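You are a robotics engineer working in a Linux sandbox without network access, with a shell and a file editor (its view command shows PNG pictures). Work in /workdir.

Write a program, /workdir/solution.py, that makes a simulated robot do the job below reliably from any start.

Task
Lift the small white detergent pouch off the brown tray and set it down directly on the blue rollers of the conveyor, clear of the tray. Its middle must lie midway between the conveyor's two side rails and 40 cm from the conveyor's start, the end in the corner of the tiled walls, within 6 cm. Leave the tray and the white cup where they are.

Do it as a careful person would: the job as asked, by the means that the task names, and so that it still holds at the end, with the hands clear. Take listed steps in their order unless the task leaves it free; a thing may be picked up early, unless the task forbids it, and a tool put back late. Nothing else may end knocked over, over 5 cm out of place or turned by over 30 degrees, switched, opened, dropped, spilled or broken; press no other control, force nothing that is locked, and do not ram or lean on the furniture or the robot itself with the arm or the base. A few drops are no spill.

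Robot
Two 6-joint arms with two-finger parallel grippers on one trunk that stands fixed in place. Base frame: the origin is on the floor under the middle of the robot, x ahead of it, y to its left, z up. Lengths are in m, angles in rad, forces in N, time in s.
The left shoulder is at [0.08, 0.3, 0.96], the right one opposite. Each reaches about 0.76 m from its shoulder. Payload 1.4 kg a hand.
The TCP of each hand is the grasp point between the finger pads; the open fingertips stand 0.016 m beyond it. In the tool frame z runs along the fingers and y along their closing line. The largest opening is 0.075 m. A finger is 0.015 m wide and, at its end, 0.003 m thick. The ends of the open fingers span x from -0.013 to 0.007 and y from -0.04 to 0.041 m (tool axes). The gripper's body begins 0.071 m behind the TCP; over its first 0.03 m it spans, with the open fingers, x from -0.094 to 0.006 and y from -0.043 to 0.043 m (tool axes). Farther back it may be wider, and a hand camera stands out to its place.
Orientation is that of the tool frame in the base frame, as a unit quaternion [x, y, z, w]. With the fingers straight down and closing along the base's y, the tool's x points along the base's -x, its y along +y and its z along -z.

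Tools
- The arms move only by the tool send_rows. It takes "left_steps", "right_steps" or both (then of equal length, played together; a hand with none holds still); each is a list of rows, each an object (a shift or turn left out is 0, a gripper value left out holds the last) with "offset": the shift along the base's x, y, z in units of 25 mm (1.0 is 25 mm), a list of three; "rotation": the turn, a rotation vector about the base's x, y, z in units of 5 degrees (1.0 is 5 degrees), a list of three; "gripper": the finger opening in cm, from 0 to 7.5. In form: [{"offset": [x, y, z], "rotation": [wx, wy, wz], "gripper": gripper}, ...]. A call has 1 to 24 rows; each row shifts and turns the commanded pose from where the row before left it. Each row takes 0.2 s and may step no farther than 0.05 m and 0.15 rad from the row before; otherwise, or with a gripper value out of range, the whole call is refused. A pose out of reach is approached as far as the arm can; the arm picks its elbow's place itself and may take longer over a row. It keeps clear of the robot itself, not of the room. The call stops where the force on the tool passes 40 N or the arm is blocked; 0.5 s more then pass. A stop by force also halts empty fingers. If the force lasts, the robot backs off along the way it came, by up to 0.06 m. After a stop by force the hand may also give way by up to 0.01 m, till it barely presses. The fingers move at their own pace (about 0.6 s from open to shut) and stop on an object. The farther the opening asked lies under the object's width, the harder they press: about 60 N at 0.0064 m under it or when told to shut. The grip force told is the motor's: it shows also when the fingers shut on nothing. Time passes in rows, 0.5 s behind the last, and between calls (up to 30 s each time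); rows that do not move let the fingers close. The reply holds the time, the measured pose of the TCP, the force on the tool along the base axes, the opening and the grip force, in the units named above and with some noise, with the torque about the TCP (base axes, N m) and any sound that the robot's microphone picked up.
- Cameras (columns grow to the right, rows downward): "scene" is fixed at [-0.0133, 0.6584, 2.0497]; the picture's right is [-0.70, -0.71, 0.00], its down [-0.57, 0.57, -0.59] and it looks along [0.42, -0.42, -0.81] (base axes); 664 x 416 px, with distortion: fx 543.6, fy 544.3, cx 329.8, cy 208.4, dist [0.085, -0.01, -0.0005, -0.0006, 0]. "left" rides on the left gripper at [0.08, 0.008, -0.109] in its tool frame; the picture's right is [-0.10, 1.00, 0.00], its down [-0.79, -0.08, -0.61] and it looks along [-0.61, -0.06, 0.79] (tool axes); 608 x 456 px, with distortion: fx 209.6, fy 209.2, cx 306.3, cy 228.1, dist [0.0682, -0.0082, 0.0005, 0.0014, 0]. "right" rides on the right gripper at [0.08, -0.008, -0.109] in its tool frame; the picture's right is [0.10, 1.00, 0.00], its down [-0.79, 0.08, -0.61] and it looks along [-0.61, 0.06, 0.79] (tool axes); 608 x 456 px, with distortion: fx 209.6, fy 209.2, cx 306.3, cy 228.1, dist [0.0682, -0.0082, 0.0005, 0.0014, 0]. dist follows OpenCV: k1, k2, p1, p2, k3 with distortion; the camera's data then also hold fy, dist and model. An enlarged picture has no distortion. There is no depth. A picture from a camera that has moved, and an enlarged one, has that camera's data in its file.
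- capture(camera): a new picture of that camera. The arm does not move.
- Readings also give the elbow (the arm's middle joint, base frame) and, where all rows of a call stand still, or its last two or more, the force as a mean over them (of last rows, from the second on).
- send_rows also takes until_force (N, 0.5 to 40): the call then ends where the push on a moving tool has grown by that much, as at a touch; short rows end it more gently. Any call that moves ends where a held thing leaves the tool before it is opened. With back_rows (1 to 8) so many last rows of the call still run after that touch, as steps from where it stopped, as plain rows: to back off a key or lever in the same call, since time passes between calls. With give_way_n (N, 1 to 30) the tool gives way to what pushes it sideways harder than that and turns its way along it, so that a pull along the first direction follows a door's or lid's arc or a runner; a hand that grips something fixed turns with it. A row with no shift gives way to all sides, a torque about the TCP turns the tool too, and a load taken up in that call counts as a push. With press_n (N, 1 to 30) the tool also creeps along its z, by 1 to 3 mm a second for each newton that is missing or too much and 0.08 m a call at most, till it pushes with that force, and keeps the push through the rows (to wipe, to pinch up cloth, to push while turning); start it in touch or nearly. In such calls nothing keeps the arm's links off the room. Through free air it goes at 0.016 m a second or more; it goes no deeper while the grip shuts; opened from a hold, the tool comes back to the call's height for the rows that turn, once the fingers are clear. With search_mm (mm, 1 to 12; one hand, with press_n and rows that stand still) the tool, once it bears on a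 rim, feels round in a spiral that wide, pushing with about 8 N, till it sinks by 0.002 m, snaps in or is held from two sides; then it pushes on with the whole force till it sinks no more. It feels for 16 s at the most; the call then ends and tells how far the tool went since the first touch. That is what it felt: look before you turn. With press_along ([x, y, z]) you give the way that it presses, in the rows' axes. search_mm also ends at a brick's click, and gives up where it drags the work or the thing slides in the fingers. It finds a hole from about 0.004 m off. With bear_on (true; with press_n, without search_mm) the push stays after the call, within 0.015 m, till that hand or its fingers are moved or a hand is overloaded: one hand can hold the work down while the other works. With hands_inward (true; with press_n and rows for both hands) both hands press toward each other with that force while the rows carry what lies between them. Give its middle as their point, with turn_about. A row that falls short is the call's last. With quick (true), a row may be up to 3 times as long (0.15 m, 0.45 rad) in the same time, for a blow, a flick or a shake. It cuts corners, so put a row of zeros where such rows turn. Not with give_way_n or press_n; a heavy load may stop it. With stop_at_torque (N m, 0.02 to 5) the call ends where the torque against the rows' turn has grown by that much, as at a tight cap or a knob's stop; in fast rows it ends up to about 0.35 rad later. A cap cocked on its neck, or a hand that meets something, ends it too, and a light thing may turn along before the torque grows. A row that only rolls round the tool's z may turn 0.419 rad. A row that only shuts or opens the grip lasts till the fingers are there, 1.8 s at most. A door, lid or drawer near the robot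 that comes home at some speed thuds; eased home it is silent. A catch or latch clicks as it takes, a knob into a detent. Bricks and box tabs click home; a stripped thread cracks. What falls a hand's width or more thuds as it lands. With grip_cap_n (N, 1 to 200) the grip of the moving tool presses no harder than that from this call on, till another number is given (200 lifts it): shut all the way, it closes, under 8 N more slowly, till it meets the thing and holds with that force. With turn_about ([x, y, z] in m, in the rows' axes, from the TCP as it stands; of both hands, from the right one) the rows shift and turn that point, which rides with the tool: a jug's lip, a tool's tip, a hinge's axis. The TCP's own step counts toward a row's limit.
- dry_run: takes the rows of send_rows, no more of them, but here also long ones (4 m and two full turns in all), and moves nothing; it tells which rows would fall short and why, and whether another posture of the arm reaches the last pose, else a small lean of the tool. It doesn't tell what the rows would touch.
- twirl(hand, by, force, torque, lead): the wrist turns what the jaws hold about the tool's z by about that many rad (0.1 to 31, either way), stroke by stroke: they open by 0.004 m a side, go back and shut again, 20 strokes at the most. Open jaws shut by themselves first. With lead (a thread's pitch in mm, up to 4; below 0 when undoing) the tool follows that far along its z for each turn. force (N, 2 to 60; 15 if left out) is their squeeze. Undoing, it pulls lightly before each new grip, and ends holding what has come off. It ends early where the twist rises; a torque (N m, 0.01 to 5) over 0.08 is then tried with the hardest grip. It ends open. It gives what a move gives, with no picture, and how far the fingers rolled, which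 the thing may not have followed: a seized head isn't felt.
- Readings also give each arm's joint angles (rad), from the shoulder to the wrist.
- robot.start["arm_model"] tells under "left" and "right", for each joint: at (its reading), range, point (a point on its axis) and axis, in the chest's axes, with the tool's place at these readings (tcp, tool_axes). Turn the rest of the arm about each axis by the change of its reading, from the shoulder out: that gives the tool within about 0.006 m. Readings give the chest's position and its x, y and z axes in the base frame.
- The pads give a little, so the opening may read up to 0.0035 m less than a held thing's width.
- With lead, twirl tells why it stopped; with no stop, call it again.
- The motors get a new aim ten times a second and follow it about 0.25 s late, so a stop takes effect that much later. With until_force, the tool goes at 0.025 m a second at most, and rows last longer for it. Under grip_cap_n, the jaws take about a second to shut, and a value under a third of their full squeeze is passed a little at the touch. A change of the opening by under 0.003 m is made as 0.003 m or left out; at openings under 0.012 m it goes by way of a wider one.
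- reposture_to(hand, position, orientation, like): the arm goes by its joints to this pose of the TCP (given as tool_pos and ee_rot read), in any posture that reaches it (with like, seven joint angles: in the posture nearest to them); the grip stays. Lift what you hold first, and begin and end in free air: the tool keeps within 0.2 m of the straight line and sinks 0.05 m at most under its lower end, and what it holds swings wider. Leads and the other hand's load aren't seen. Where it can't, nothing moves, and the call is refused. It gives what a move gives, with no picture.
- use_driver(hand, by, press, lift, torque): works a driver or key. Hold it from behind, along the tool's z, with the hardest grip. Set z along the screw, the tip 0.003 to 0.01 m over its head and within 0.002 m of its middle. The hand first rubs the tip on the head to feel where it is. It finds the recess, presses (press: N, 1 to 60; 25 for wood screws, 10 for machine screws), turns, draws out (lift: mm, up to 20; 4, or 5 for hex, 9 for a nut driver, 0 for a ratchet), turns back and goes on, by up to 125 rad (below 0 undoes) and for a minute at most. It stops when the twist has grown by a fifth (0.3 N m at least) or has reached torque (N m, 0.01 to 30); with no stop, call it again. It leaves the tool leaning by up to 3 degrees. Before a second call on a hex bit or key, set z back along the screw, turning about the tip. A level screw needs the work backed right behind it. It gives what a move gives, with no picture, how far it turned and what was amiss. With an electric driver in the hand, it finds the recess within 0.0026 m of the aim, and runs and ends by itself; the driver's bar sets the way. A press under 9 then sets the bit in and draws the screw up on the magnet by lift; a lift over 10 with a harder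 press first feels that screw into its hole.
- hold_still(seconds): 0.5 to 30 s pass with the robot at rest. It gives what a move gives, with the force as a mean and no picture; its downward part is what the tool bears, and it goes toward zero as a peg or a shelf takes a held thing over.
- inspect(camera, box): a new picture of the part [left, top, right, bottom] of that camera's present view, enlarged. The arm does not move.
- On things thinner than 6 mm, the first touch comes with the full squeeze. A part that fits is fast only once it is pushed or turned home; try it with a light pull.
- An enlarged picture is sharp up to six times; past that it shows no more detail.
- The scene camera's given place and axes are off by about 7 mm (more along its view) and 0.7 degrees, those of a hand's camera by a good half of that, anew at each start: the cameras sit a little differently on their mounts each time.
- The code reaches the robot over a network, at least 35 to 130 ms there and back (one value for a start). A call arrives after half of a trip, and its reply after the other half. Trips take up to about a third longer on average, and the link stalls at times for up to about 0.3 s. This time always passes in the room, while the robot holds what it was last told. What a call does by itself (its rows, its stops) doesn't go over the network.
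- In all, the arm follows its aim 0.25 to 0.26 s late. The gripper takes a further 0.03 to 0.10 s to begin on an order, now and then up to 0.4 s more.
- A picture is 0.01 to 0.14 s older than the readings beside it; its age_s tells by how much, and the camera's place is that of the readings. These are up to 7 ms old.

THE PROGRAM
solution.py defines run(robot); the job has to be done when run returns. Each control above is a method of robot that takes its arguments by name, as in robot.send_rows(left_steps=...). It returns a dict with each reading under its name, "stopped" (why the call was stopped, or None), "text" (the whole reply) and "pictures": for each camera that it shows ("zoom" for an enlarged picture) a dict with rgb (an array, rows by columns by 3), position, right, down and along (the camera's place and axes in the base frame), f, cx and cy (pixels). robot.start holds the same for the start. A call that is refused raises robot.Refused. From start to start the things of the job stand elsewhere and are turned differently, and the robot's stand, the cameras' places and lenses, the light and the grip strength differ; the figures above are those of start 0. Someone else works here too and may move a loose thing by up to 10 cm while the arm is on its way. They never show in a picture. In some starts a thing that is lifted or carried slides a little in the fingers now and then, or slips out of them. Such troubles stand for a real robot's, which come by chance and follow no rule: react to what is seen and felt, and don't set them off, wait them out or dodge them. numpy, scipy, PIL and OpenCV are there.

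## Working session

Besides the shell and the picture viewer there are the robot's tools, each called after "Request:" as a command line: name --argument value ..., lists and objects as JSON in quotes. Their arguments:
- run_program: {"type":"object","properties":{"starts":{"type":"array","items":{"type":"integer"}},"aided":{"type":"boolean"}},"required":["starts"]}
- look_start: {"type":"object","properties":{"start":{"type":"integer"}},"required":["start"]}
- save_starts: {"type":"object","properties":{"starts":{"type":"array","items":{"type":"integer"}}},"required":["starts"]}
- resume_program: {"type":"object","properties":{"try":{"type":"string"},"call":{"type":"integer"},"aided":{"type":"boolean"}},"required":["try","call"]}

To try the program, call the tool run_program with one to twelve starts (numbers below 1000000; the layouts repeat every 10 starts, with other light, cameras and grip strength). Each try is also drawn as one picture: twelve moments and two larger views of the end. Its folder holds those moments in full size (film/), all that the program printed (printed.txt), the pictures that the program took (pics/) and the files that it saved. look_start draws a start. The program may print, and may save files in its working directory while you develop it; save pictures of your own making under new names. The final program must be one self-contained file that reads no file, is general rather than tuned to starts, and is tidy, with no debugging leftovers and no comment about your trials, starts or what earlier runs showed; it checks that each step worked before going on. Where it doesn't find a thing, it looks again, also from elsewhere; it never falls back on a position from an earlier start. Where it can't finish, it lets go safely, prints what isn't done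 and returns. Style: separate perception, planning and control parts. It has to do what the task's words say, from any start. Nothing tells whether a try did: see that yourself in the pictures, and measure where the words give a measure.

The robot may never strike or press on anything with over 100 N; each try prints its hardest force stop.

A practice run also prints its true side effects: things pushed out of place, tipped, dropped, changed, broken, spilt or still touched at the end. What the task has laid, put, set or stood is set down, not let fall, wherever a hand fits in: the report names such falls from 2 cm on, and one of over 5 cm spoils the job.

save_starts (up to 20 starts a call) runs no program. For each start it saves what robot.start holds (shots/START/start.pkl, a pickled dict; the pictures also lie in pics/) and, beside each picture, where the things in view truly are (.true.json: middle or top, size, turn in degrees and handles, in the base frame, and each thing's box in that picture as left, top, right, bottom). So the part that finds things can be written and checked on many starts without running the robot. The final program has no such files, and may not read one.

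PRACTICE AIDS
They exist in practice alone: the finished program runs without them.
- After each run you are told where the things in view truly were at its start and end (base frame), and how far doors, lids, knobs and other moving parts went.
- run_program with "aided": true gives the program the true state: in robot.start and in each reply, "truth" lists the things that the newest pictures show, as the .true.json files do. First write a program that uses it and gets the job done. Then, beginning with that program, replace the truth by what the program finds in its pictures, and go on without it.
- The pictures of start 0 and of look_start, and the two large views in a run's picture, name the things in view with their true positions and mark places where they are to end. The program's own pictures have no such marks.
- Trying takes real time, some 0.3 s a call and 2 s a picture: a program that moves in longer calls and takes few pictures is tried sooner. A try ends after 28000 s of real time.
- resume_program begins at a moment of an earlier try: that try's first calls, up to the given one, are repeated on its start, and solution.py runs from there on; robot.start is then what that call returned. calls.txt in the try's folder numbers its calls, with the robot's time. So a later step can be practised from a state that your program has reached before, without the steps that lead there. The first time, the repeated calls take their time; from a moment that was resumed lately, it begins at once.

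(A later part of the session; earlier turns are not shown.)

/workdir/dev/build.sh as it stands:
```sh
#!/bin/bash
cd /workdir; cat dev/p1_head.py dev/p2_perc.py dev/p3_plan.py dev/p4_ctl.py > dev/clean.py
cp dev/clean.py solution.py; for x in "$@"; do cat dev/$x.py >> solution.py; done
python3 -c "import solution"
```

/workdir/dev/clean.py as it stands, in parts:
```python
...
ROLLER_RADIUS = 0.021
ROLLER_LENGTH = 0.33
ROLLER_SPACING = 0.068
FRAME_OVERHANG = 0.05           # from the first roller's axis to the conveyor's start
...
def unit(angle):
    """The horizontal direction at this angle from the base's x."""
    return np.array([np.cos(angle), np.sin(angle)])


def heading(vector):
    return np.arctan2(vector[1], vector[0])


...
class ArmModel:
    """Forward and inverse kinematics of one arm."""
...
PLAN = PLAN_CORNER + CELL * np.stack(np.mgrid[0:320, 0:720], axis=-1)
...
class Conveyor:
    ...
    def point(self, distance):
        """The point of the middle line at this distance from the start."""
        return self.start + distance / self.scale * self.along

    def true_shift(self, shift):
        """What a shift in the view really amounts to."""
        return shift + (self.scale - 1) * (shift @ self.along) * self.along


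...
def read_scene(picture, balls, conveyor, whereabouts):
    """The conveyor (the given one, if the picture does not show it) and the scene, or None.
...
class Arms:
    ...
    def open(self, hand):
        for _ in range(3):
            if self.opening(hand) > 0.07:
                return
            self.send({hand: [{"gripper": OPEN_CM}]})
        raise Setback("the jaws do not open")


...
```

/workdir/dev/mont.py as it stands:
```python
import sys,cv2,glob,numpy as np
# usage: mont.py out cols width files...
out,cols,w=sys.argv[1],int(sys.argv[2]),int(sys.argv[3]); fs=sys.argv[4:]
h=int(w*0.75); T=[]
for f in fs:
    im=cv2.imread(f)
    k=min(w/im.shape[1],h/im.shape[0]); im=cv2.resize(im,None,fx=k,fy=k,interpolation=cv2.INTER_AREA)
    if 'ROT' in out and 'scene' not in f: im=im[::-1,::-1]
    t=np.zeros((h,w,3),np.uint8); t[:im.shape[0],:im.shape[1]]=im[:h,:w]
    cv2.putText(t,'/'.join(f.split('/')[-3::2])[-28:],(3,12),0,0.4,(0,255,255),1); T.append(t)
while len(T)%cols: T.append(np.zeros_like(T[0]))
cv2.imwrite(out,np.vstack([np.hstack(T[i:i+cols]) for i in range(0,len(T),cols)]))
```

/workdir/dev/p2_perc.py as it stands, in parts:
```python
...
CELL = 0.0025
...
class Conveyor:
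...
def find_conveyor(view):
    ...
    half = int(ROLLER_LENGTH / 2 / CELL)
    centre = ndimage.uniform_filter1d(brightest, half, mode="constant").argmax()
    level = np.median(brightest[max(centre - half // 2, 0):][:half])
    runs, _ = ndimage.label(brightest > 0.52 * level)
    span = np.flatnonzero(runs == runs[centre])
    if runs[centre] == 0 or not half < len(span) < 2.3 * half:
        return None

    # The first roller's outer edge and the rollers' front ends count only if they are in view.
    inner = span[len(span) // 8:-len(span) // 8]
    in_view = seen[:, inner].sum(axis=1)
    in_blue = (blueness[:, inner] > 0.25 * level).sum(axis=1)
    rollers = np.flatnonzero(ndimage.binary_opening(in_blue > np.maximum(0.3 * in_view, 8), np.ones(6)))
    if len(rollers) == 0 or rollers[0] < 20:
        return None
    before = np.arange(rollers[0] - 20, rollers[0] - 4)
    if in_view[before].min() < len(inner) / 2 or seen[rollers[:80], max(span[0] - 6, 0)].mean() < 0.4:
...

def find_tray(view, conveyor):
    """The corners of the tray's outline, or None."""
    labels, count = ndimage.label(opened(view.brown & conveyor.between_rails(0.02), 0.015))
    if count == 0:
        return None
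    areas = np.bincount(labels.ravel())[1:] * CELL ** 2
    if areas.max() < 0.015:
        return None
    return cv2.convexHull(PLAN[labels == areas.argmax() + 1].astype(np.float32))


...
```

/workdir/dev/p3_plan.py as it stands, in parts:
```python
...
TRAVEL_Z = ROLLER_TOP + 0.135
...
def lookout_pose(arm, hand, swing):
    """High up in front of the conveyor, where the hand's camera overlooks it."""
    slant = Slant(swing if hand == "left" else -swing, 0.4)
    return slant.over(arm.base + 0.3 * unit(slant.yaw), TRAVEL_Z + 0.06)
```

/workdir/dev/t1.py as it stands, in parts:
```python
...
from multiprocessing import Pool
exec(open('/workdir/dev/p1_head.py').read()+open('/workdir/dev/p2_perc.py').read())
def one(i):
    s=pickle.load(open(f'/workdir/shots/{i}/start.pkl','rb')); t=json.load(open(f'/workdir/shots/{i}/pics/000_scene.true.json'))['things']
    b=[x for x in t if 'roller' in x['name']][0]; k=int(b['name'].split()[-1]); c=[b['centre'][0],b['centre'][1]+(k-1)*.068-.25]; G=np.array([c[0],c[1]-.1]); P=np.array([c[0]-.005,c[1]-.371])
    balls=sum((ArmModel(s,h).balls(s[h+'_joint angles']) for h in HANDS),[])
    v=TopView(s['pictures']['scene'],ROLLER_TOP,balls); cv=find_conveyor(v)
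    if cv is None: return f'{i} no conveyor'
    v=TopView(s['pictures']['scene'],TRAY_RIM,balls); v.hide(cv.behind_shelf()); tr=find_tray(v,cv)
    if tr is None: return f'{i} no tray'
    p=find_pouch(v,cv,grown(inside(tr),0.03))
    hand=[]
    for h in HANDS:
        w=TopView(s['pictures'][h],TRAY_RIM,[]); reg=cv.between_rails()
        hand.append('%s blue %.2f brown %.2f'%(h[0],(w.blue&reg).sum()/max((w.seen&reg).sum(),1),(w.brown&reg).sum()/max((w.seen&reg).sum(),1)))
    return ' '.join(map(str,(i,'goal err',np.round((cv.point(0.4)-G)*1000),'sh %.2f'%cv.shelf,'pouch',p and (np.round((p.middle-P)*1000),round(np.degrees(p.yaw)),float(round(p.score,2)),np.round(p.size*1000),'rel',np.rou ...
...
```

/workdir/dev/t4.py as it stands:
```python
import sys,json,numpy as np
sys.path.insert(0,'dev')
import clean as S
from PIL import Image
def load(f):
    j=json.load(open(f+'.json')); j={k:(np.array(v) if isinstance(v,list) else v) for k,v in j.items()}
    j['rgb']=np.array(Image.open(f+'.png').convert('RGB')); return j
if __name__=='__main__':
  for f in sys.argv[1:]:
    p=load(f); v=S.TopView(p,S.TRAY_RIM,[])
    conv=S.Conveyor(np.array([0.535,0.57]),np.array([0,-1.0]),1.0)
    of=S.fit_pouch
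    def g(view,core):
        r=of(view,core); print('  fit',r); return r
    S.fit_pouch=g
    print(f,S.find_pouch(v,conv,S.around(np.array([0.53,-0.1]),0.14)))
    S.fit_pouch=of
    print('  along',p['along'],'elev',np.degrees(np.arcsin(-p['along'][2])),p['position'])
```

Request:
run_program --starts '[135,143,139,124,12,108]' --aided true

```text
start 135: the program ran to its end; ended at 11 s after 10 calls; force stops 0; side effects: none; picture: runs/013_start135/film.png
truly, at the start (base frame, m): small detergent pouch middle [0.53, -0.101, 0.899], turned -180.0 degrees; start of the tray conveyor top [0.535, 0.27, 0.87], turned -90.0 degrees; conveyor roller 4 middle [0.535, 0.316, 0.849], turned to 0.0 degrees (shut 0.0, open 360.0); conveyor roller 5 middle [0.535, 0.248, 0.849], turned to 0.0 degrees (shut 0.0, open 360.0); conveyor stop button middle [0.304, -0.32, 0.735], slid to -0.0 (shut 0.0, open 0.004); conveyor start button middle [0.304, -0.24, 0.735], slid to -0.0 (shut 0.0, open 0.004); conveyor roller 3 middle [0.535, 0.384, 0.849], turned to 0.0 degrees (shut 0.0, open 360.0); conveyor roller 6 middle [0.535, 0.18, 0.849], turned to 0.0 degrees (shut 0.0, open 360.0); conveyor roller 2 middle [0.535, 0.452, 0.849], turned to 0.0 degrees (shut 0.0, open 360.0); conveyor roller 13 middle [0.535, -0.296, 0.849], turned to 0.0 degrees (shut 0.0, open 360.0); conveyor roller 7 middle [0.535, 0.112, 0.849], turned to 0.0 degrees (shut 0.0, open 360.0); conveyor roller 14 middle [0.535, -0.364, 0.849], turned to 0.0 degrees (shut 0.0, open 360.0); conveyor roller 12 middle [0.535, -0.228, 0.849], turned to 0.0 degrees (shut 0.0, open 360.0); canteen tray middle [0.53, -0.16, 0.88], turned -90.0 degrees; conveyor roller 1 middle [0.535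, 0.52, 0.849], turned to 0.0 degrees (shut 0.0, open 360.0); conveyor roller 15 middle [0.535, -0.432, 0.849], turned to 0.0 degrees (shut 0.0, open 360.0)
truly, at the end (base frame, m): small detergent pouch middle [0.53, -0.101, 0.899], turned -180.0 degrees; start of the tray conveyor top [0.535, 0.27, 0.87], turned -90.0 degrees; conveyor stop button middle [0.304, -0.32, 0.735], slid to -0.0 (shut 0.0, open 0.004); conveyor start button middle [0.304, -0.24, 0.735], slid to -0.0 (shut 0.0, open 0.004); conveyor roller 3 middle [0.535, 0.384, 0.849], turned to 0.0 degrees (shut 0.0, open 360.0); conveyor roller 14 middle [0.535, -0.364, 0.849], turned to 0.0 degrees (shut 0.0, open 360.0); conveyor roller 15 middle [0.535, -0.432, 0.849], turned to 0.0 degrees (shut 0.0, open 360.0); conveyor roller 2 middle [0.535, 0.452, 0.849], turned to 0.0 degrees (shut 0.0, open 360.0); conveyor roller 4 middle [0.535, 0.316, 0.849], turned to 0.0 degrees (shut 0.0, open 360.0); conveyor roller 13 middle [0.535, -0.296, 0.849], turned to 0.0 degrees (shut 0.0, open 360.0); conveyor roller 16 middle [0.535, -0.5, 0.849], turned to -0.0 degrees (shut 0.0, open 360.0); conveyor roller 1 middle [0.535, 0.52, 0.849], turned to 0.0 degrees (shut 0.0, open 360.0); conveyor roller 5 middle [0.535, 0.248, 0.849], turned to 0.0 degrees (shut 0.0, open 360.0); conveyor roller 12 middle [0.535, -0.228, 0.849], turned to 0.0 degrees (shut 0.0, open 360.0); conveyor roller 17 middle [0.535, -0.568, 0.849], turned to 0.0 degrees (shut 0.0, open 360.0); canteen tray middle [0.53, -0.16, 0.88], turned -90.0 degrees
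truly, parts that move: conveyor roller 4 turns from 0 (shut) to 360 (open) degrees: 0 at the start, 0 to 0 on the way, 0 at the end; conveyor roller 5 turns from 0 (shut) to 360 (open) degrees: 0 at the start, 0 to 0 on the way, 0 at the end; conveyor stop button slides from 0 (shut) to 4 (open) mm: -0 at the start, -0 to -0 on the way, -0 at the end; conveyor start button slides from 0 (shut) to 4 (open) mm: -0 at the start, -0 to -0 on the way, -0 at the end; conveyor roller 3 turns from 0 (shut) to 360 (open) degrees: 0 at the start, 0 to 0 on the way, 0 at the end; conveyor roller 6 turns from 0 (shut) to 360 (open) degrees: 0 at the start, 0 to 0 on the way, 0 at the end; conveyor roller 2 turns from 0 (shut) to 360 (open) degrees: 0 at the start, 0 to 0 on the way, 0 at the end; conveyor roller 13 turns from 0 (shut) to 360 (open) degrees: 0 at the start, 0 to 0 on the way, 0 at the end

start 143: the program ran to its end; ended at 11 s after 10 calls; force stops 0; side effects: none; picture: runs/013_start143/film.png
truly, at the start (base frame, m): small detergent pouch middle [0.53, -0.201, 0.899], turned -180.0 degrees; start of the tray conveyor top [0.535, 0.17, 0.87], turned -90.0 degrees; conveyor roller 4 middle [0.535, 0.216, 0.849], turned to 0.0 degrees (shut 0.0, open 360.0); conveyor roller 3 middle [0.535, 0.284, 0.849], turned to 0.0 degrees (shut 0.0, open 360.0); conveyor roller 5 middle [0.535, 0.148, 0.849], turned to 0.0 degrees (shut 0.0, open 360.0); conveyor start button middle [0.304, -0.34, 0.735], slid to -0.0 (shut 0.0, open 0.004); conveyor roller 2 middle [0.535, 0.352, 0.849], turned to 0.0 degrees (shut 0.0, open 360.0); conveyor roller 6 middle [0.535, 0.08, 0.849], turned to 0.0 degrees (shut 0.0, open 360.0); conveyor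 stop button middle [0.304, -0.42, 0.735], slid to -0.0 (shut 0.0, open 0.004); canteen tray middle [0.53, -0.26, 0.88], turned -90.0 degrees; conveyor roller 11 middle [0.535, -0.26, 0.849], turned to 0.0 degrees (shut 0.0, open 360.0); conveyor roller 10 middle [0.535, -0.192, 0.849], turned to 0.0 degrees (shut 0.0, open 360.0); conveyor roller 1 middle [0.535, 0.42, 0.849], turned to 0.0 degrees (shut 0.0, open 360.0); conveyor roller 12 middle [0.535, -0.328, 0.849], turned to 0.0 degrees (shut 0.0, open 360.0); conveyor roller 7 middle [0.535, 0.012, 0.849], turned to 0.0 degrees (shut 0.0, open 360.0); conveyor roller 9 middle [0.535, -0.124, 0.849], turned to 0.0 degrees (shut 0.0, open 360.0)
truly, at the end (base frame, m): small detergent pouch middle [0.53, -0.201, 0.899], turned -180.0 degrees; start of the tray conveyor top [0.535, 0.17, 0.87], turned -90.0 degrees; tray sponge middle [0.07, 0.61, 1.066]; conveyor stop button middle [0.304, -0.42, 0.735], slid to -0.0 (shut 0.0, open 0.004); conveyor start button middle [0.304, -0.34, 0.735], slid to -0.0 (shut 0.0, open 0.004); conveyor roller 1 middle [0.535, 0.42, 0.849], turned to 0.0 degrees (shut 0.0, open 360.0); conveyor roller 2 middle [0.535, 0.352, 0.849], turned to 0.0 degrees (shut 0.0, open 360.0); conveyor roller 13 middle [0.535, -0.396, 0.849], turned to 0.0 degrees (shut 0.0, open 360.0); conveyor roller 14 middle [0.535, -0.464, 0.849], turned to 0.0 degrees (shut 0.0, open 360.0); conveyor roller 3 middle [0.535, 0.284, 0.849], turned to 0.0 degrees (shut 0.0, open 360.0); conveyor roller 12 middle [0.535, -0.328, 0.849], turned to 0.0 degrees (shut 0.0, open 360.0); tray sponge middle [-0.04, 0.61, 1.066]; canteen tray middle [0.53, -0.26, 0.88], turned -90.0 degrees; conveyor roller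 15 middle [0.535, -0.532, 0.849], turned to 0.0 degrees (shut 0.0, open 360.0); conveyor roller 11 middle [0.535, -0.26, 0.849], turned to 0.0 degrees (shut 0.0, open 360.0); conveyor roller 4 middle [0.535, 0.216, 0.849], turned to 0.0 degrees (shut 0.0, open 360.0)
truly, parts that move: conveyor roller 4 turns from 0 (shut) to 360 (open) degrees: 0 at the start, 0 to 0 on the way, 0 at the end; conveyor roller 3 turns from 0 (shut) to 360 (open) degrees: 0 at the start, 0 to 0 on the way, 0 at the end; conveyor roller 5 turns from 0 (shut) to 360 (open) degrees: 0 at the start, 0 to 0 on the way, 0 at the end; conveyor start button slides from 0 (shut) to 4 (open) mm: -0 at the start, -0 to -0 on the way, -0 at the end; conveyor roller 2 turns from 0 (shut) to 360 (open) degrees: 0 at the start, 0 to 0 on the way, 0 at the end; conveyor roller 6 turns from 0 (shut) to 360 (open) degrees: 0 at the start, 0 to 0 on the way, 0 at the end; conveyor stop button slides from 0 (shut) to 4 (open) mm: -0 at the start, -0 to -0 on the way, -0 at the end; conveyor roller 11 turns from 0 (shut) to 360 (open) degrees: 0 at the start, 0 to 0 on the way, 0 at the end

start 139: the program ran to its end; ended at 11 s after 10 calls; force stops 0; side effects: none; picture: runs/013_start139/film.png
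truly, at the start (base frame, m): small detergent pouch middle [0.53, -0.201, 0.899], turned -180.0 degrees; start of the tray conveyor top [0.535, 0.17, 0.87], turned -90.0 degrees; conveyor start button middle [0.304, -0.34, 0.735], slid to -0.0 (shut 0.0, open 0.004); conveyor stop button middle [0.304, -0.42, 0.735], slid to -0.0 (shut 0.0, open 0.004); canteen tray middle [0.53, -0.26, 0.88], turned -90.0 degrees; conveyor roller 3 middle [0.535, 0.284, 0.849], turned to 0.0 degrees (shut 0.0, open 360.0); conveyor roller 12 middle [0.535, -0.328, 0.849], turned to 0.0 degrees (shut 0.0, open 360.0); conveyor roller 11 middle [0.535, -0.26, 0.849], turned to 0.0 degrees (shut 0.0, open 360.0); conveyor roller 2 middle [0.535, 0.352, 0.849], turned to 0.0 degrees (shut 0.0, open 360.0); conveyor roller 4 middle [0.535, 0.216, 0.849], turned to 0.0 degrees (shut 0.0, open 360.0); conveyor roller 13 middle [0.535, -0.396, 0.849], turned to 0.0 degrees (shut 0.0, open 360.0); conveyor roller 1 middle [0.535, 0.42, 0.849], turned to 0.0 degrees (shut 0.0, open 360.0); conveyor roller 5 middle [0.535, 0.148, 0.849], turned to 0.0 degrees (shut 0.0, open 360.0); conveyor roller 14 middle [0.535, -0.464, 0.849], turned to 0.0 degrees (shut 0.0, open 360.0); conveyor roller 9 middle [0.535, -0.124, 0.849], turned to 0.0 degrees (shut 0.0, open 360.0); conveyor roller 6 middle [0.535, 0.08, 0.849], turned to 0.0 degrees (shut 0.0, open 360.0)
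truly, at the end (base frame, m): small detergent pouch middle [0.53, -0.201, 0.899], turned -180.0 degrees; start of the tray conveyor top [0.535, 0.17, 0.87], turned -90.0 degrees; conveyor stop button middle [0.304, -0.42, 0.735], slid to -0.0 (shut 0.0, open 0.004); conveyor start button middle [0.304, -0.34, 0.735], slid to -0.0 (shut 0.0, open 0.004); conveyor roller 13 middle [0.535, -0.396, 0.849], turned to 0.0 degrees (shut 0.0, open 360.0); conveyor roller 12 middle [0.535, -0.328, 0.849], turned to 0.0 degrees (shut 0.0, open 360.0); conveyor roller 14 middle [0.535, -0.464, 0.849], turned to 0.0 degrees (shut 0.0, open 360.0); canteen tray middle [0.53, -0.26, 0.88], turned -90.0 degrees; conveyor roller 1 middle [0.535, 0.42, 0.849], turned to 0.0 degrees (shut 0.0, open 360.0); conveyor roller 2 middle [0.535, 0.352, 0.849], turned to 0.0 degrees (shut 0.0, open 360.0); tray sponge middle [-0.04, 0.61, 1.066]; conveyor roller 11 middle [0.535, -0.26, 0.849], turned to 0.0 degrees (shut 0.0, open 360.0); conveyor roller 3 middle [0.535, 0.284, 0.849], turned to 0.0 degrees (shut 0.0, open 360.0); conveyor roller 15 middle [0.535, -0.532, 0.849], turned to 0.0 degrees (shut 0.0, open 360.0); conveyor roller 4 middle [0.535, 0.216, 0.849], turned to 0.0 degrees (shut 0.0, open 360.0); conveyor roller 10 middle [0.535, -0.192, 0.849], turned to 0.0 degrees (shut 0.0, open 360.0)
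truly, parts that move: conveyor start button slides from 0 (shut) to 4 (open) mm: -0 at the start, -0 to -0 on the way, -0 at the end; conveyor stop button slides from 0 (shut) to 4 (open) mm: -0 at the start, -0 to -0 on the way, -0 at the end; conveyor roller 3 turns from 0 (shut) to 360 (open) degrees: 0 at the start, 0 to 0 on the way, 0 at the end; conveyor roller 12 turns from 0 (shut) to 360 (open) degrees: 0 at the start, 0 to 0 on the way, 0 at the end; conveyor roller 11 turns from 0 (shut) to 360 (open) degrees: 0 at the start, 0 to 0 on the way, 0 at the end; conveyor roller 2 turns from 0 (shut) to 360 (open) degrees: 0 at the start, 0 to 0 on the way, 0 at the end; conveyor roller 4 turns from 0 (shut) to 360 (open) degrees: 0 at the start, 0 to 0 on the way, 0 at the end; conveyor roller 13 turns from 0 (shut) to 360 (open) degrees: 0 at the start, 0 to 0 on the way, 0 at the end

start 124: the program ran to its end; ended at 11 s after 10 calls; force stops 0; side effects: none; picture: runs/013_start124/film.png
truly, at the start (base frame, m): small detergent pouch middle [0.53, -0.201, 0.899], turned -180.0 degrees; start of the tray conveyor top [0.535, 0.17, 0.87], turned -90.0 degrees; conveyor start button middle [0.304, -0.34, 0.735], slid to -0.0 (shut 0.0, open 0.004); conveyor stop button middle [0.304, -0.42, 0.735], slid to -0.0 (shut 0.0, open 0.004); canteen tray middle [0.53, -0.26, 0.88], turned -90.0 degrees; conveyor roller 3 middle [0.535, 0.284, 0.849], turned to 0.0 degrees (shut 0.0, open 360.0); conveyor roller 12 middle [0.535, -0.328, 0.849], turned to 0.0 degrees (shut 0.0, open 360.0); conveyor roller 11 middle [0.535, -0.26, 0.849], turned to 0.0 degrees (shut 0.0, open 360.0); conveyor roller 2 middle [0.535, 0.352,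 0.849], turned to 0.0 degrees (shut 0.0, open 360.0); conveyor roller 4 middle [0.535, 0.216, 0.849], turned to 0.0 degrees (shut 0.0, open 360.0); conveyor roller 13 middle [0.535, -0.396, 0.849], turned to 0.0 degrees (shut 0.0, open 360.0); conveyor roller 1 middle [0.535, 0.42, 0.849], turned to 0.0 degrees (shut 0.0, open 360.0); conveyor roller 5 middle [0.535, 0.148, 0.849], turned to 0.0 degrees (shut 0.0, open 360.0); conveyor roller 14 middle [0.535, -0.464, 0.849], turned to 0.0 degrees (shut 0.0, open 360.0); conveyor roller 9 middle [0.535, -0.124, 0.849], turned to 0.0 degrees (shut 0.0, open 360.0); conveyor roller 6 middle [0.535, 0.08, 0.849], turned to 0.0 degrees (shut 0.0, open 360.0)
truly, at the end (base frame, m): small detergent pouch middle [0.53, -0.201, 0.899], turned -180.0 degrees; start of the tray conveyor top [0.535, 0.17, 0.87], turned -90.0 degrees; conveyor stop button middle [0.304, -0.42, 0.735], slid to -0.0 (shut 0.0, open 0.004); tray sponge middle [0.07, 0.61, 1.066]; conveyor start button middle [0.304, -0.34, 0.735], slid to -0.0 (shut 0.0, open 0.004); conveyor roller 13 middle [0.535, -0.396, 0.849], turned to 0.0 degrees (shut 0.0, open 360.0); conveyor roller 12 middle [0.535, -0.328, 0.849], turned to 0.0 degrees (shut 0.0, open 360.0); conveyor roller 1 middle [0.535, 0.42, 0.849], turned to 0.0 degrees (shut 0.0, open 360.0); conveyor roller 14 middle [0.535, -0.464, 0.849], turned to 0.0 degrees (shut 0.0, open 360.0); conveyor roller 2 middle [0.535, 0.352, 0.849], turned to 0.0 degrees (shut 0.0, open 360.0); canteen tray middle [0.53, -0.26, 0.88], turned -90.0 degrees; conveyor roller 3 middle [0.535, 0.284, 0.849], turned to 0.0 degrees (shut 0.0, open 360.0); conveyor roller 11 middle [0.535, -0.26, 0.849], turned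 to 0.0 degrees (shut 0.0, open 360.0); conveyor roller 15 middle [0.535, -0.532, 0.849], turned to 0.0 degrees (shut 0.0, open 360.0); conveyor roller 4 middle [0.535, 0.216, 0.849], turned to 0.0 degrees (shut 0.0, open 360.0); conveyor roller 10 middle [0.535, -0.192, 0.849], turned to 0.0 degrees (shut 0.0, open 360.0)
truly, parts that move: conveyor start button slides from 0 (shut) to 4 (open) mm: -0 at the start, -0 to -0 on the way, -0 at the end; conveyor stop button slides from 0 (shut) to 4 (open) mm: -0 at the start, -0 to -0 on the way, -0 at the end; conveyor roller 3 turns from 0 (shut) to 360 (open) degrees: 0 at the start, 0 to 0 on the way, 0 at the end; conveyor roller 12 turns from 0 (shut) to 360 (open) degrees: 0 at the start, 0 to 0 on the way, 0 at the end; conveyor roller 11 turns from 0 (shut) to 360 (open) degrees: 0 at the start, 0 to 0 on the way, 0 at the end; conveyor roller 2 turns from 0 (shut) to 360 (open) degrees: 0 at the start, 0 to 0 on the way, 0 at the end; conveyor roller 4 turns from 0 (shut) to 360 (open) degrees: 0 at the start, 0 to 0 on the way, 0 at the end; conveyor roller 13 turns from 0 (shut) to 360 (open) degrees: 0 at the start, 0 to 0 on the way, 0 at the end

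start 12: the program ran to its end; ended at 11 s after 10 calls; force stops 0; side effects: none; picture: runs/013_start12/film.png
truly, at the start (base frame, m): small detergent pouch middle [0.58, -0.151, 0.899], turned -180.0 degrees; start of the tray conveyor top [0.585, 0.22, 0.87], turned -90.0 degrees; conveyor start button middle [0.354, -0.29, 0.735], slid to -0.0 (shut 0.0, open 0.004); conveyor stop button middle [0.354, -0.37, 0.735], slid to -0.0 (shut 0.0, open 0.004); conveyor roller 12 middle [0.585, -0.278, 0.849], turned to 0.0 degrees (shut 0.0, open 360.0); conveyor roller 4 middle [0.585, 0.266, 0.849], turned to 0.0 degrees (shut 0.0, open 360.0); conveyor roller 13 middle [0.585, -0.346, 0.849], turned to 0.0 degrees (shut 0.0, open 360.0); conveyor roller 3 middle [0.585, 0.334, 0.849], turned to 0.0 degrees (shut 0.0, open 360.0); canteen tray middle [0.58, -0.21, 0.88], turned -90.0 degrees; conveyor roller 11 middle [0.585, -0.21, 0.849], turned to 0.0 degrees (shut 0.0, open 360.0); conveyor roller 5 middle [0.585, 0.198, 0.849], turned to 0.0 degrees (shut 0.0, open 360.0); conveyor roller 2 middle [0.585, 0.402, 0.849], turned to 0.0 degrees (shut 0.0, open 360.0); conveyor roller 10 middle [0.585, -0.142, 0.849], turned to 0.0 degrees (shut 0.0, open 360.0); conveyor roller 6 middle [0.585, 0.13, 0.849], turned to 0.0 degrees (shut 0.0, open 360.0); conveyor roller 1 middle [0.585, 0.47, 0.849], turned to 0.0 degrees (shut 0.0, open 360.0); conveyor roller 15 middle [0.585, -0.482, 0.849], turned to 0.0 degrees (shut 0.0, open 360.0)
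truly, at the end (base frame, m): small detergent pouch middle [0.58, -0.151, 0.899], turned -180.0 degrees; start of the tray conveyor top [0.585, 0.22, 0.87], turned -90.0 degrees; conveyor stop button middle [0.354, -0.37, 0.735], slid to -0.0 (shut 0.0, open 0.004); conveyor start button middle [0.354, -0.29, 0.735], slid to -0.0 (shut 0.0, open 0.004); coffee cup middle [0.525, -0.55, 0.905], turned -180.0 degrees; conveyor roller 14 middle [0.585, -0.414, 0.849], turned to 0.0 degrees (shut 0.0, open 360.0); conveyor roller 2 middle [0.585, 0.402, 0.849], turned to 0.0 degrees (shut 0.0, open 360.0); conveyor roller 13 middle [0.585, -0.346, 0.849], turned to 0.0 degrees (shut 0.0, open 360.0); conveyor roller 3 middle [0.585, 0.334, 0.849], turned to 0.0 degrees (shut 0.0, open 360.0); conveyor roller 1 middle [0.585, 0.47, 0.849], turned to 0.0 degrees (shut 0.0, open 360.0); conveyor roller 15 middle [0.585, -0.482, 0.849], turned to 0.0 degrees (shut 0.0, open 360.0); conveyor roller 12 middle [0.585, -0.278, 0.849], turned to 0.0 degrees (shut 0.0, open 360.0); conveyor roller 4 middle [0.585, 0.266, 0.849], turned to 0.0 degrees (shut 0.0, open 360.0); canteen tray middle [0.58, -0.21, 0.88], turned -90.0 degrees; conveyor roller 16 middle [0.585, -0.55, 0.849], turned to -0.0 degrees (shut 0.0, open 360.0); conveyor roller 11 middle [0.585, -0.21, 0.849], turned to 0.0 degrees (shut 0.0, open 360.0)
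truly, parts that move: conveyor start button slides from 0 (shut) to 4 (open) mm: -0 at the start, -0 to -0 on the way, -0 at the end; conveyor stop button slides from 0 (shut) to 4 (open) mm: -0 at the start, -0 to -0 on the way, -0 at the end; conveyor roller 12 turns from 0 (shut) to 360 (open) degrees: 0 at the start, 0 to 0 on the way, 0 at the end; conveyor roller 4 turns from 0 (shut) to 360 (open) degrees: 0 at the start, 0 to 0 on the way, 0 at the end; conveyor roller 13 turns from 0 (shut) to 360 (open) degrees: 0 at the start, 0 to 0 on the way, 0 at the end; conveyor roller 3 turns from 0 (shut) to 360 (open) degrees: 0 at the start, 0 to 0 on the way, 0 at the end; conveyor roller 11 turns from 0 (shut) to 360 (open) degrees: 0 at the start, 0 to 0 on the way, 0 at the end; conveyor roller 5 turns from 0 (shut) to 360 (open) degrees: 0 at the start, 0 to 0 on the way, 0 at the end

start 108: the program ran to its end; ended at 12 s after 10 calls; force stops 0; side effects: none; picture: runs/013_start108/film.png
truly, at the start (base frame, m): small detergent pouch middle [0.63, -0.151, 0.899], turned -180.0 degrees; start of the tray conveyor top [0.635, 0.22, 0.87], turned -90.0 degrees; conveyor start button middle [0.404, -0.29, 0.735], slid to -0.0 (shut 0.0, open 0.004); conveyor stop button middle [0.404, -0.37, 0.735], slid to -0.0 (shut 0.0, open 0.004); conveyor roller 12 middle [0.635, -0.278, 0.849], turned to 0.0 degrees (shut 0.0, open 360.0); conveyor roller 3 middle [0.635, 0.334, 0.849], turned to 0.0 degrees (shut 0.0, open 360.0); conveyor roller 4 middle [0.635, 0.266, 0.849], turned to 0.0 degrees (shut 0.0, open 360.0); conveyor roller 13 middle [0.635, -0.346, 0.849], turned to 0.0 degrees (shut 0.0, open 360.0); canteen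 tray middle [0.63, -0.21, 0.88], turned -90.0 degrees; conveyor roller 11 middle [0.635, -0.21, 0.849], turned to 0.0 degrees (shut 0.0, open 360.0); conveyor roller 2 middle [0.635, 0.402, 0.849], turned to 0.0 degrees (shut 0.0, open 360.0); conveyor roller 5 middle [0.635, 0.198, 0.849], turned to 0.0 degrees (shut 0.0, open 360.0); conveyor roller 10 middle [0.635, -0.142, 0.849], turned to 0.0 degrees (shut 0.0, open 360.0); conveyor roller 1 middle [0.635, 0.47, 0.849], turned to 0.0 degrees (shut 0.0, open 360.0); conveyor roller 6 middle [0.635, 0.13, 0.849], turned to 0.0 degrees (shut 0.0, open 360.0); conveyor roller 15 middle [0.635, -0.482, 0.849], turned to 0.0 degrees (shut 0.0, open 360.0)
truly, at the end (base frame, m): small detergent pouch middle [0.63, -0.151, 0.899], turned -180.0 degrees; start of the tray conveyor top [0.635, 0.22, 0.87], turned -90.0 degrees; tray sponge middle [0.17, 0.66, 1.066]; tray sponge middle [0.06, 0.66, 1.066]; conveyor stop button middle [0.404, -0.37, 0.735], slid to -0.0 (shut 0.0, open 0.004); conveyor start button middle [0.404, -0.29, 0.735], slid to -0.0 (shut 0.0, open 0.004); coffee cup middle [0.561, -0.55, 0.905], turned -180.0 degrees; conveyor roller 14 middle [0.635, -0.414, 0.849], turned to 0.0 degrees (shut 0.0, open 360.0); conveyor roller 2 middle [0.635, 0.402, 0.849], turned to 0.0 degrees (shut 0.0, open 360.0); conveyor roller 3 middle [0.635, 0.334, 0.849], turned to 0.0 degrees (shut 0.0, open 360.0); conveyor roller 1 middle [0.635, 0.47, 0.849], turned to 0.0 degrees (shut 0.0, open 360.0); conveyor roller 15 middle [0.635, -0.482, 0.849], turned to 0.0 degrees (shut 0.0, open 360.0); conveyor roller 12 middle [0.635, -0.278, 0.849], turned to 0.0 degrees (shut 0.0, open 360.0)
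truly, parts that move: conveyor start button slides from 0 (shut) to 4 (open) mm: -0 at the start, -0 to -0 on the way, -0 at the end; conveyor stop button slides from 0 (shut) to 4 (open) mm: -0 at the start, -0 to -0 on the way, -0 at the end; conveyor roller 12 turns from 0 (shut) to 360 (open) degrees: 0 at the start, 0 to 0 on the way, 0 at the end; conveyor roller 3 turns from 0 (shut) to 360 (open) degrees: 0 at the start, 0 to 0 on the way, 0 at the end; conveyor roller 4 turns from 0 (shut) to 360 (open) degrees: 0 at the start, 0 to 0 on the way, 0 at the end; conveyor roller 13 turns from 0 (shut) to 360 (open) degrees: 0 at the start, 0 to 0 on the way, 0 at the end; conveyor roller 11 turns from 0 (shut) to 360 (open) degrees: 0 at the start, 0 to 0 on the way, 0 at the end; conveyor roller 2 turns from 0 (shut) to 360 (open) degrees: 0 at the start, 0 to 0 on the way, 0 at the end
```

```bash
cd /workdir; cat > dev/t9.py <<'E'
import sys,json,glob,numpy as np,pickle
sys.path.insert(0,'dev')
import clean as S
from t4 import load
from PIL import Image
s0=pickle.load(open('shots/0/start.pkl','rb')); M={h:S.ArmModel(s0,h) for h in S.HANDS}
lay={0:(.58,-.151),2:(.58,-.151),1:(.53,-.151),7:(.53,-.151),3:(.53,-.201),4:(.53,-.201),9:(.53,-.201),5:(.53,-.101),6:(.63,-.151),8:(.63,-.151)}
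for d in sorted(glob.glob('runs/013_start*')):
    i=int(d.split('start')[1]); P=np.array(lay[i%10]); G=P+[0.005,0.271]
    caps=[json.loads(l) for l in open(d+'/caps.jsonl')]
    files=[f for f in sorted(glob.glob(d+'/pics/*.png')) if '000_' not in f]
    print(d,len(caps),len(files))
    for c,f in zip(caps,files):
        balls=[b for h in S.HANDS if h!=c['cam'] for b in M[h].balls(c['joints'][h])]
        cv,sc=S.read_scene(load(f[:-4]),balls,None,np.zeros(S.PLAN.shape[:2],bool))
        print('  ',f[-13:],cv and ('goal',((cv.point(.4)-G)*1000).round(),'sc %.2f ang %.0f sh %.2f'%(cv.scale,np.degrees(S.heading(cv.along)),cv.shelf)),sc and ('pouch',((sc.pouch.middle-P)*1000).round(),(sc.pouch.size*1000).round(),float(round(sc.pouch.score,2)),'rel',((cv.true_shift(cv.point(.4)-sc.pouch.middle)-G+P)*1000).round()))
E
python3 dev/t9.py | sed 's/array//g'; python3 dev/mont.py /tmp/m.png 3 500 runs/013_start*/pics/00[1-9]_scene.png;  python3 dev/mont.py /tmp/mROT.png 4 375 $(ls runs/013_start135/pics/*_{left,right}.png | grep -v 000_); python3 -c "
from PIL import Image
a,b=Image.open('/tmp/m.png'),Image.open('/tmp/mROT.png'); c=Image.new('RGB',(1500,a.height+b.height)); c.paste(a,(0,0)); c.paste(b,(0,a.height)); c.save('/tmp/m.png')"
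```

```text
runs/013_start108 5 5
   003_scene.png ('goal', ([ 8., -4.]), 'sc 0.98 ang -89 sh inf') ('pouch', ([ 7., -4.]), ([129.,  94.]), 1.0, 'rel', ([ 1., -7.]))
   /005_left.png ('goal', ([-0.,  6.]), 'sc 1.07 ang -90 sh inf') None
   006_right.png ('goal', ([-12., -39.]), 'sc 1.12 ang -90 sh inf') ('pouch', ([-21.,  -8.]), ([124.,  87.]), 0.88, 'rel', ([ 9., -3.]))
   /008_left.png ('goal', ([-0.,  5.]), 'sc 1.05 ang -90 sh inf') ('pouch', ([  4., -10.]), ([125., 104.]), 0.96, 'rel', ([-4., 30.]))
   009_right.png None None
runs/013_start12 5 5
   003_scene.png ('goal', ([-10.,  -6.]), 'sc 1.01 ang -91 sh inf') ('pouch', ([-17.,  -3.]), ([125.,  95.]), 1.0, 'rel', ([ 6., -1.]))
   /005_left.png ('goal', ([-2., 16.]), 'sc 1.07 ang -91 sh inf') ('pouch', ([-25.,  12.]), ([87., 82.]), 0.99, 'rel', ([23., 23.]))
   006_right.png ('goal', ([29., -9.]), 'sc 0.91 ang -90 sh inf') ('pouch', ([20., -4.]), ([140.,  98.]), 0.96, 'rel', ([  9., -29.]))
   /008_left.png ('goal', ([-2., 26.]), 'sc 1.08 ang -90 sh inf') ('pouch', ([-7., 22.]), ([118.,  89.]), 1.0, 'rel', ([ 5., 27.]))
   009_right.png None None
runs/013_start124 5 5
   003_scene.png ('goal', ([18., 34.]), 'sc 0.99 ang -88 sh inf') ('pouch', ([20., 23.]), ([130.,  96.]), 1.0, 'rel', ([-2.,  9.]))
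   /005_left.png ('goal', ([-5.,  8.]), 'sc 1.06 ang -88 sh inf') ('pouch', ([ 22., -18.]), ([129., 116.]), 0.99, 'rel', ([-27.,  42.]))
   006_right.png None None
   /008_left.png ('goal', ([9., 2.]), 'sc 1.02 ang -88 sh inf') ('pouch', ([ 41., -32.]), ([135., 124.]), 0.71, 'rel', ([-32.,  40.]))
   009_right.png None None
runs/013_start135 5 5
   003_scene.png ('goal', ([-24., -18.]), 'sc 1.03 ang -89 sh 0.06') ('pouch', ([-18., -17.]), ([132.,  89.]), 0.79, 'rel', ([-6.,  7.]))
   /005_left.png None None
   006_right.png None None
   /008_left.png ('goal', ([46., 20.]), 'sc 0.99 ang -89 sh inf') ('pouch', ([ 44., -18.]), ([144., 101.]), 1.0, 'rel', ([ 2., 34.]))
   009_right.png None None
runs/013_start139 5 5
   003_scene.png ('goal', ([29., 28.]), 'sc 0.99 ang -89 sh inf') ('pouch', ([37., 19.]), ([132.,  97.]), 1.0, 'rel', ([-8.,  6.]))
   /005_left.png ('goal', ([ 34., -11.]), 'sc 1.01 ang -88 sh inf') ('pouch', ([ 53., -63.]), ([138., 110.]), 0.9, 'rel', ([-18.,  55.]))
   006_right.png ('goal', ([16., 23.]), 'sc 0.90 ang -83 sh inf') ('pouch', ([22., 22.]), ([139.,  90.]), 1.0, 'rel', ([ -2., -24.]))
   /008_left.png ('goal', ([ 39., -12.]), 'sc 0.97 ang -88 sh inf') None
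   009_right.png None None
runs/013_start143 5 5
   003_scene.png ('goal', ([-2., -4.]), 'sc 0.99 ang -88 sh inf') ('pouch', ([-3., -0.]), ([125.,  91.]), 1.0, 'rel', ([ 1., -6.]))
   /005_left.png ('goal', ([16., 24.]), 'sc 1.05 ang -90 sh inf') ('pouch', ([-6.,  2.]), ([97., 83.]), 0.99, 'rel', ([22., 37.]))
   006_right.png ('goal', ([ 14., -33.]), 'sc 0.91 ang -98 sh 0.13') ('pouch', ([-31., -13.]), ([102.,  85.]), 1.0, 'rel', ([ 42., -43.]))
   /008_left.png ('goal', ([12., 31.]), 'sc 1.06 ang -90 sh inf') ('pouch', ([ 4., 33.]), ([121.,  85.]), 0.88, 'rel', ([ 7., 15.]))
   009_right.png None None
```

View /tmp/m.png

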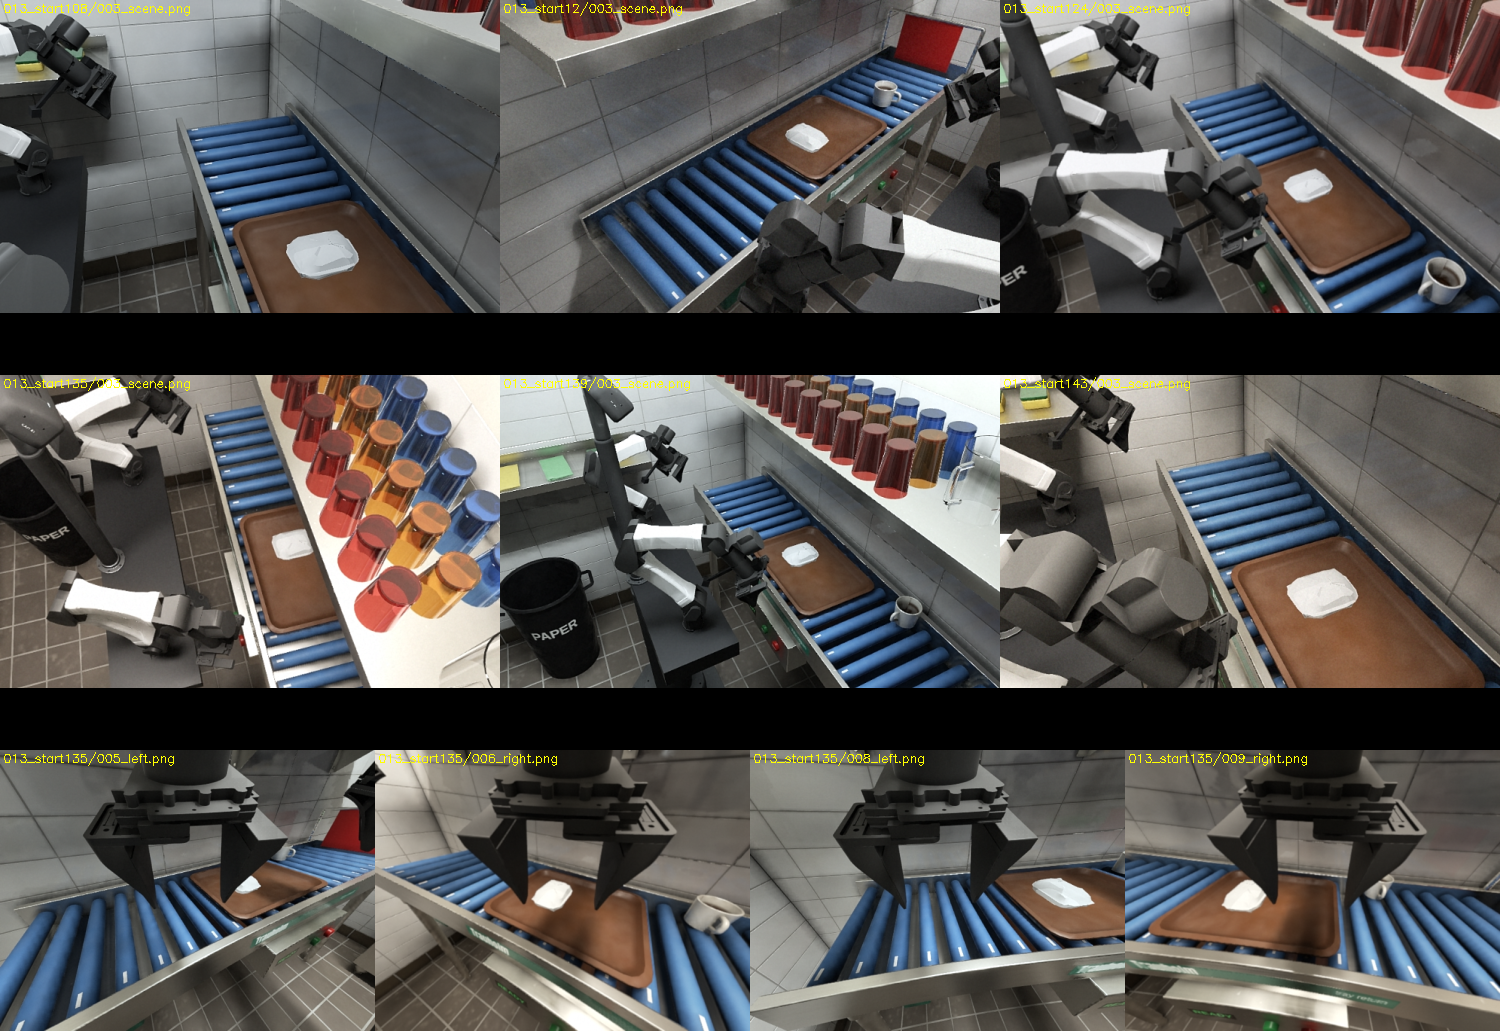

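```bash
cd /workdir; python3 - <<'E'
p='dev/p2_perc.py'; s=open(p).read()
a=s.index("    # The first roller's outer edge and"); b=s.index("def find_tray")
s=s[:a]+'''    # If they look short, the shelf hides their back ends, provided that the front ends are in view.
    front, back = asides[span[[0, -1]]]
    whole = back - front > ROLLER_LENGTH - 0.035
    if not whole and brightest[(asides > front - 0.08) & (asides < front - 0.02)].max(initial=0) > 0.15 * level:
        return None
    middle = (front + back) / 2 if whole else front + ROLLER_LENGTH / 2

    # The first roller's outer edge counts only if the stretch before it is in view.
    inner = span[len(span) // 8:-len(span) // 8]
    in_view = seen[:, inner].mean(axis=1)
    in_blue = (blueness[:, inner] > 0.25 * level).mean(axis=1)
    rollers = ndimage.binary_opening(in_blue > np.maximum(0.3 * in_view, 0.08), np.ones(6))
    edge = distances[rollers.argmax()] - CELL / 2
    before = in_view[(distances > edge - 0.045) & (distances < edge)]
    if len(before) == 0 or before.min() < 0.35:
        return None
    run, rise = edge - view.eye[:2] @ along, view.eye[2] - view.z
    first_axis = edge + ROLLER_RADIUS * (np.hypot(run, rise) + run) / rise
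    return Conveyor((first_axis - FRAME_OVERHANG) * along + middle * across, along,
                    np.linalg.norm(frequency) * ROLLER_SPACING, np.inf if whole else back - middle)


'''+s[b:]
open(p,'w').write(s)
p='dev/p3_plan.py'; s=open(p).read()
s=s.replace("else -swing, 0.4)","else -swing, 0.7)").replace("arm.base + 0.3 * unit(slant.yaw), TRAVEL_Z + 0.06","arm.base + 0.32 * unit(slant.yaw), TRAVEL_Z + 0.11")
open(p,'w').write(s)
E
dev/build.sh; python3 dev/t9.py | sed 's/array//g' | grep scene;  python3 dev/t1.py "list(range(20))+list(range(100,160))" | cut -c1-60 | sed 's/ no conveyor/-/' | tr '\n' ' '
```

```text
   003_scene.png ('goal', ([ 8., -4.]), 'sc 0.98 ang -89 sh inf') ('pouch', ([ 7., -4.]), ([129.,  94.]), 1.0, 'rel', ([ 1., -7.]))
   003_scene.png ('goal', ([-10.,  -6.]), 'sc 1.01 ang -91 sh inf') ('pouch', ([-17.,  -3.]), ([125.,  95.]), 1.0, 'rel', ([ 6., -1.]))
   003_scene.png ('goal', ([18., 34.]), 'sc 0.99 ang -88 sh inf') ('pouch', ([20., 23.]), ([130.,  96.]), 1.0, 'rel', ([-2.,  9.]))
   003_scene.png ('goal', ([-24., -18.]), 'sc 1.03 ang -89 sh 0.06') ('pouch', ([-18., -17.]), ([132.,  89.]), 0.79, 'rel', ([-6.,  7.]))
   003_scene.png ('goal', ([29., 28.]), 'sc 0.99 ang -89 sh inf') ('pouch', ([37., 19.]), ([132.,  97.]), 1.0, 'rel', ([-8.,  6.]))
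   003_scene.png ('goal', ([-2., -4.]), 'sc 0.99 ang -88 sh inf') ('pouch', ([-3., -0.]), ([125.,  91.]), 1.0, 'rel', ([ 1., -6.]))
9- 13- 14- 15- 16 goal err [-8. 39.] sh inf pouch (([ 1., 30.]), 3, 0.75, ( 100 goal err [ 35. -24.] sh inf pouch (([ 22., -28.]), -1, 1 103- 105- 109- 115- 124 goal err [21. 34.] sh inf pouch (([22.,  5.]), 8, 0.51,  133- 134- 135- 137- 139 goal err [32. 26.] sh inf pouch None tray 0.150 143- 145- 146 goal err [34. 24.] sh inf pouch (([12., 20.]), 0, 1.0, ( 148- 149- 155- 158 goal err [-15. -26.] sh inf pouch (([-16., -20.]), 6, 0. 159- 
```

Request:
save_starts --starts '[160,161,162,163,164,165,166,167,168,169,170,171,172,173,174,175,176,177,178,179]'

```text
shots/160: start.pkl, pics/000_scene.true.json, pics/000_right.true.json, pics/000_left.true.json
shots/161: start.pkl, pics/000_scene.true.json, pics/000_right.true.json, pics/000_left.true.json
shots/162: start.pkl, pics/000_scene.true.json, pics/000_right.true.json, pics/000_left.true.json
shots/163: start.pkl, pics/000_scene.true.json, pics/000_right.true.json, pics/000_left.true.json
shots/164: start.pkl, pics/000_scene.true.json, pics/000_right.true.json, pics/000_left.true.json
shots/165: start.pkl, pics/000_scene.true.json, pics/000_right.true.json, pics/000_left.true.json
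shots/166: start.pkl, pics/000_scene.true.json, pics/000_right.true.json, pics/000_left.true.json
shots/167: start.pkl, pics/000_scene.true.json, pics/000_right.true.json, pics/000_left.true.json
shots/168: start.pkl, pics/000_scene.true.json, pics/000_right.true.json, pics/000_left.true.json
shots/169: start.pkl, pics/000_scene.true.json, pics/000_right.true.json, pics/000_left.true.json
shots/170: start.pkl, pics/000_scene.true.json, pics/000_right.true.json, pics/000_left.true.json
shots/171: start.pkl, pics/000_scene.true.json, pics/000_right.true.json, pics/000_left.true.json
shots/172: start.pkl, pics/000_scene.true.json, pics/000_right.true.json, pics/000_left.true.json
shots/173: start.pkl, pics/000_scene.true.json, pics/000_right.true.json, pics/000_left.true.json
shots/174: start.pkl, pics/000_scene.true.json, pics/000_right.true.json, pics/000_left.true.json
shots/175: start.pkl, pics/000_scene.true.json, pics/000_right.true.json, pics/000_left.true.json
shots/176: start.pkl, pics/000_scene.true.json, pics/000_right.true.json, pics/000_left.true.json
shots/177: start.pkl, pics/000_scene.true.json, pics/000_right.true.json, pics/000_left.true.json
shots/178: start.pkl, pics/000_scene.true.json, pics/000_right.true.json, pics/000_left.true.json
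shots/179: start.pkl, pics/000_scene.true.json, pics/000_right.true.json, pics/000_left.true.json
```

Request:
save_starts --starts '[180,181,182,183,184,185,186,187,188,189,190,191,192,193,194,195,196,197,198,199]'

```text
shots/180: start.pkl, pics/000_scene.true.json, pics/000_right.true.json, pics/000_left.true.json
shots/181: start.pkl, pics/000_scene.true.json, pics/000_right.true.json, pics/000_left.true.json
shots/182: start.pkl, pics/000_scene.true.json, pics/000_right.true.json, pics/000_left.true.json
shots/183: start.pkl, pics/000_scene.true.json, pics/000_right.true.json, pics/000_left.true.json
shots/184: start.pkl, pics/000_scene.true.json, pics/000_right.true.json, pics/000_left.true.json
shots/185: start.pkl, pics/000_scene.true.json, pics/000_right.true.json, pics/000_left.true.json
shots/186: start.pkl, pics/000_scene.true.json, pics/000_right.true.json, pics/000_left.true.json
shots/187: start.pkl, pics/000_scene.true.json, pics/000_right.true.json, pics/000_left.true.json
shots/188: start.pkl, pics/000_scene.true.json, pics/000_right.true.json, pics/000_left.true.json
shots/189: start.pkl, pics/000_scene.true.json, pics/000_right.true.json, pics/000_left.true.json
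shots/190: start.pkl, pics/000_scene.true.json, pics/000_right.true.json, pics/000_left.true.json
shots/191: start.pkl, pics/000_scene.true.json, pics/000_right.true.json, pics/000_left.true.json
shots/192: start.pkl, pics/000_scene.true.json, pics/000_right.true.json, pics/000_left.true.json
shots/193: start.pkl, pics/000_scene.true.json, pics/000_right.true.json, pics/000_left.true.json
shots/194: start.pkl, pics/000_scene.true.json, pics/000_right.true.json, pics/000_left.true.json
shots/195: start.pkl, pics/000_scene.true.json, pics/000_right.true.json, pics/000_left.true.json
shots/196: start.pkl, pics/000_scene.true.json, pics/000_right.true.json, pics/000_left.true.json
shots/197: start.pkl, pics/000_scene.true.json, pics/000_right.true.json, pics/000_left.true.json
shots/198: start.pkl, pics/000_scene.true.json, pics/000_right.true.json, pics/000_left.true.json
shots/199: start.pkl, pics/000_scene.true.json, pics/000_right.true.json, pics/000_left.true.json
```

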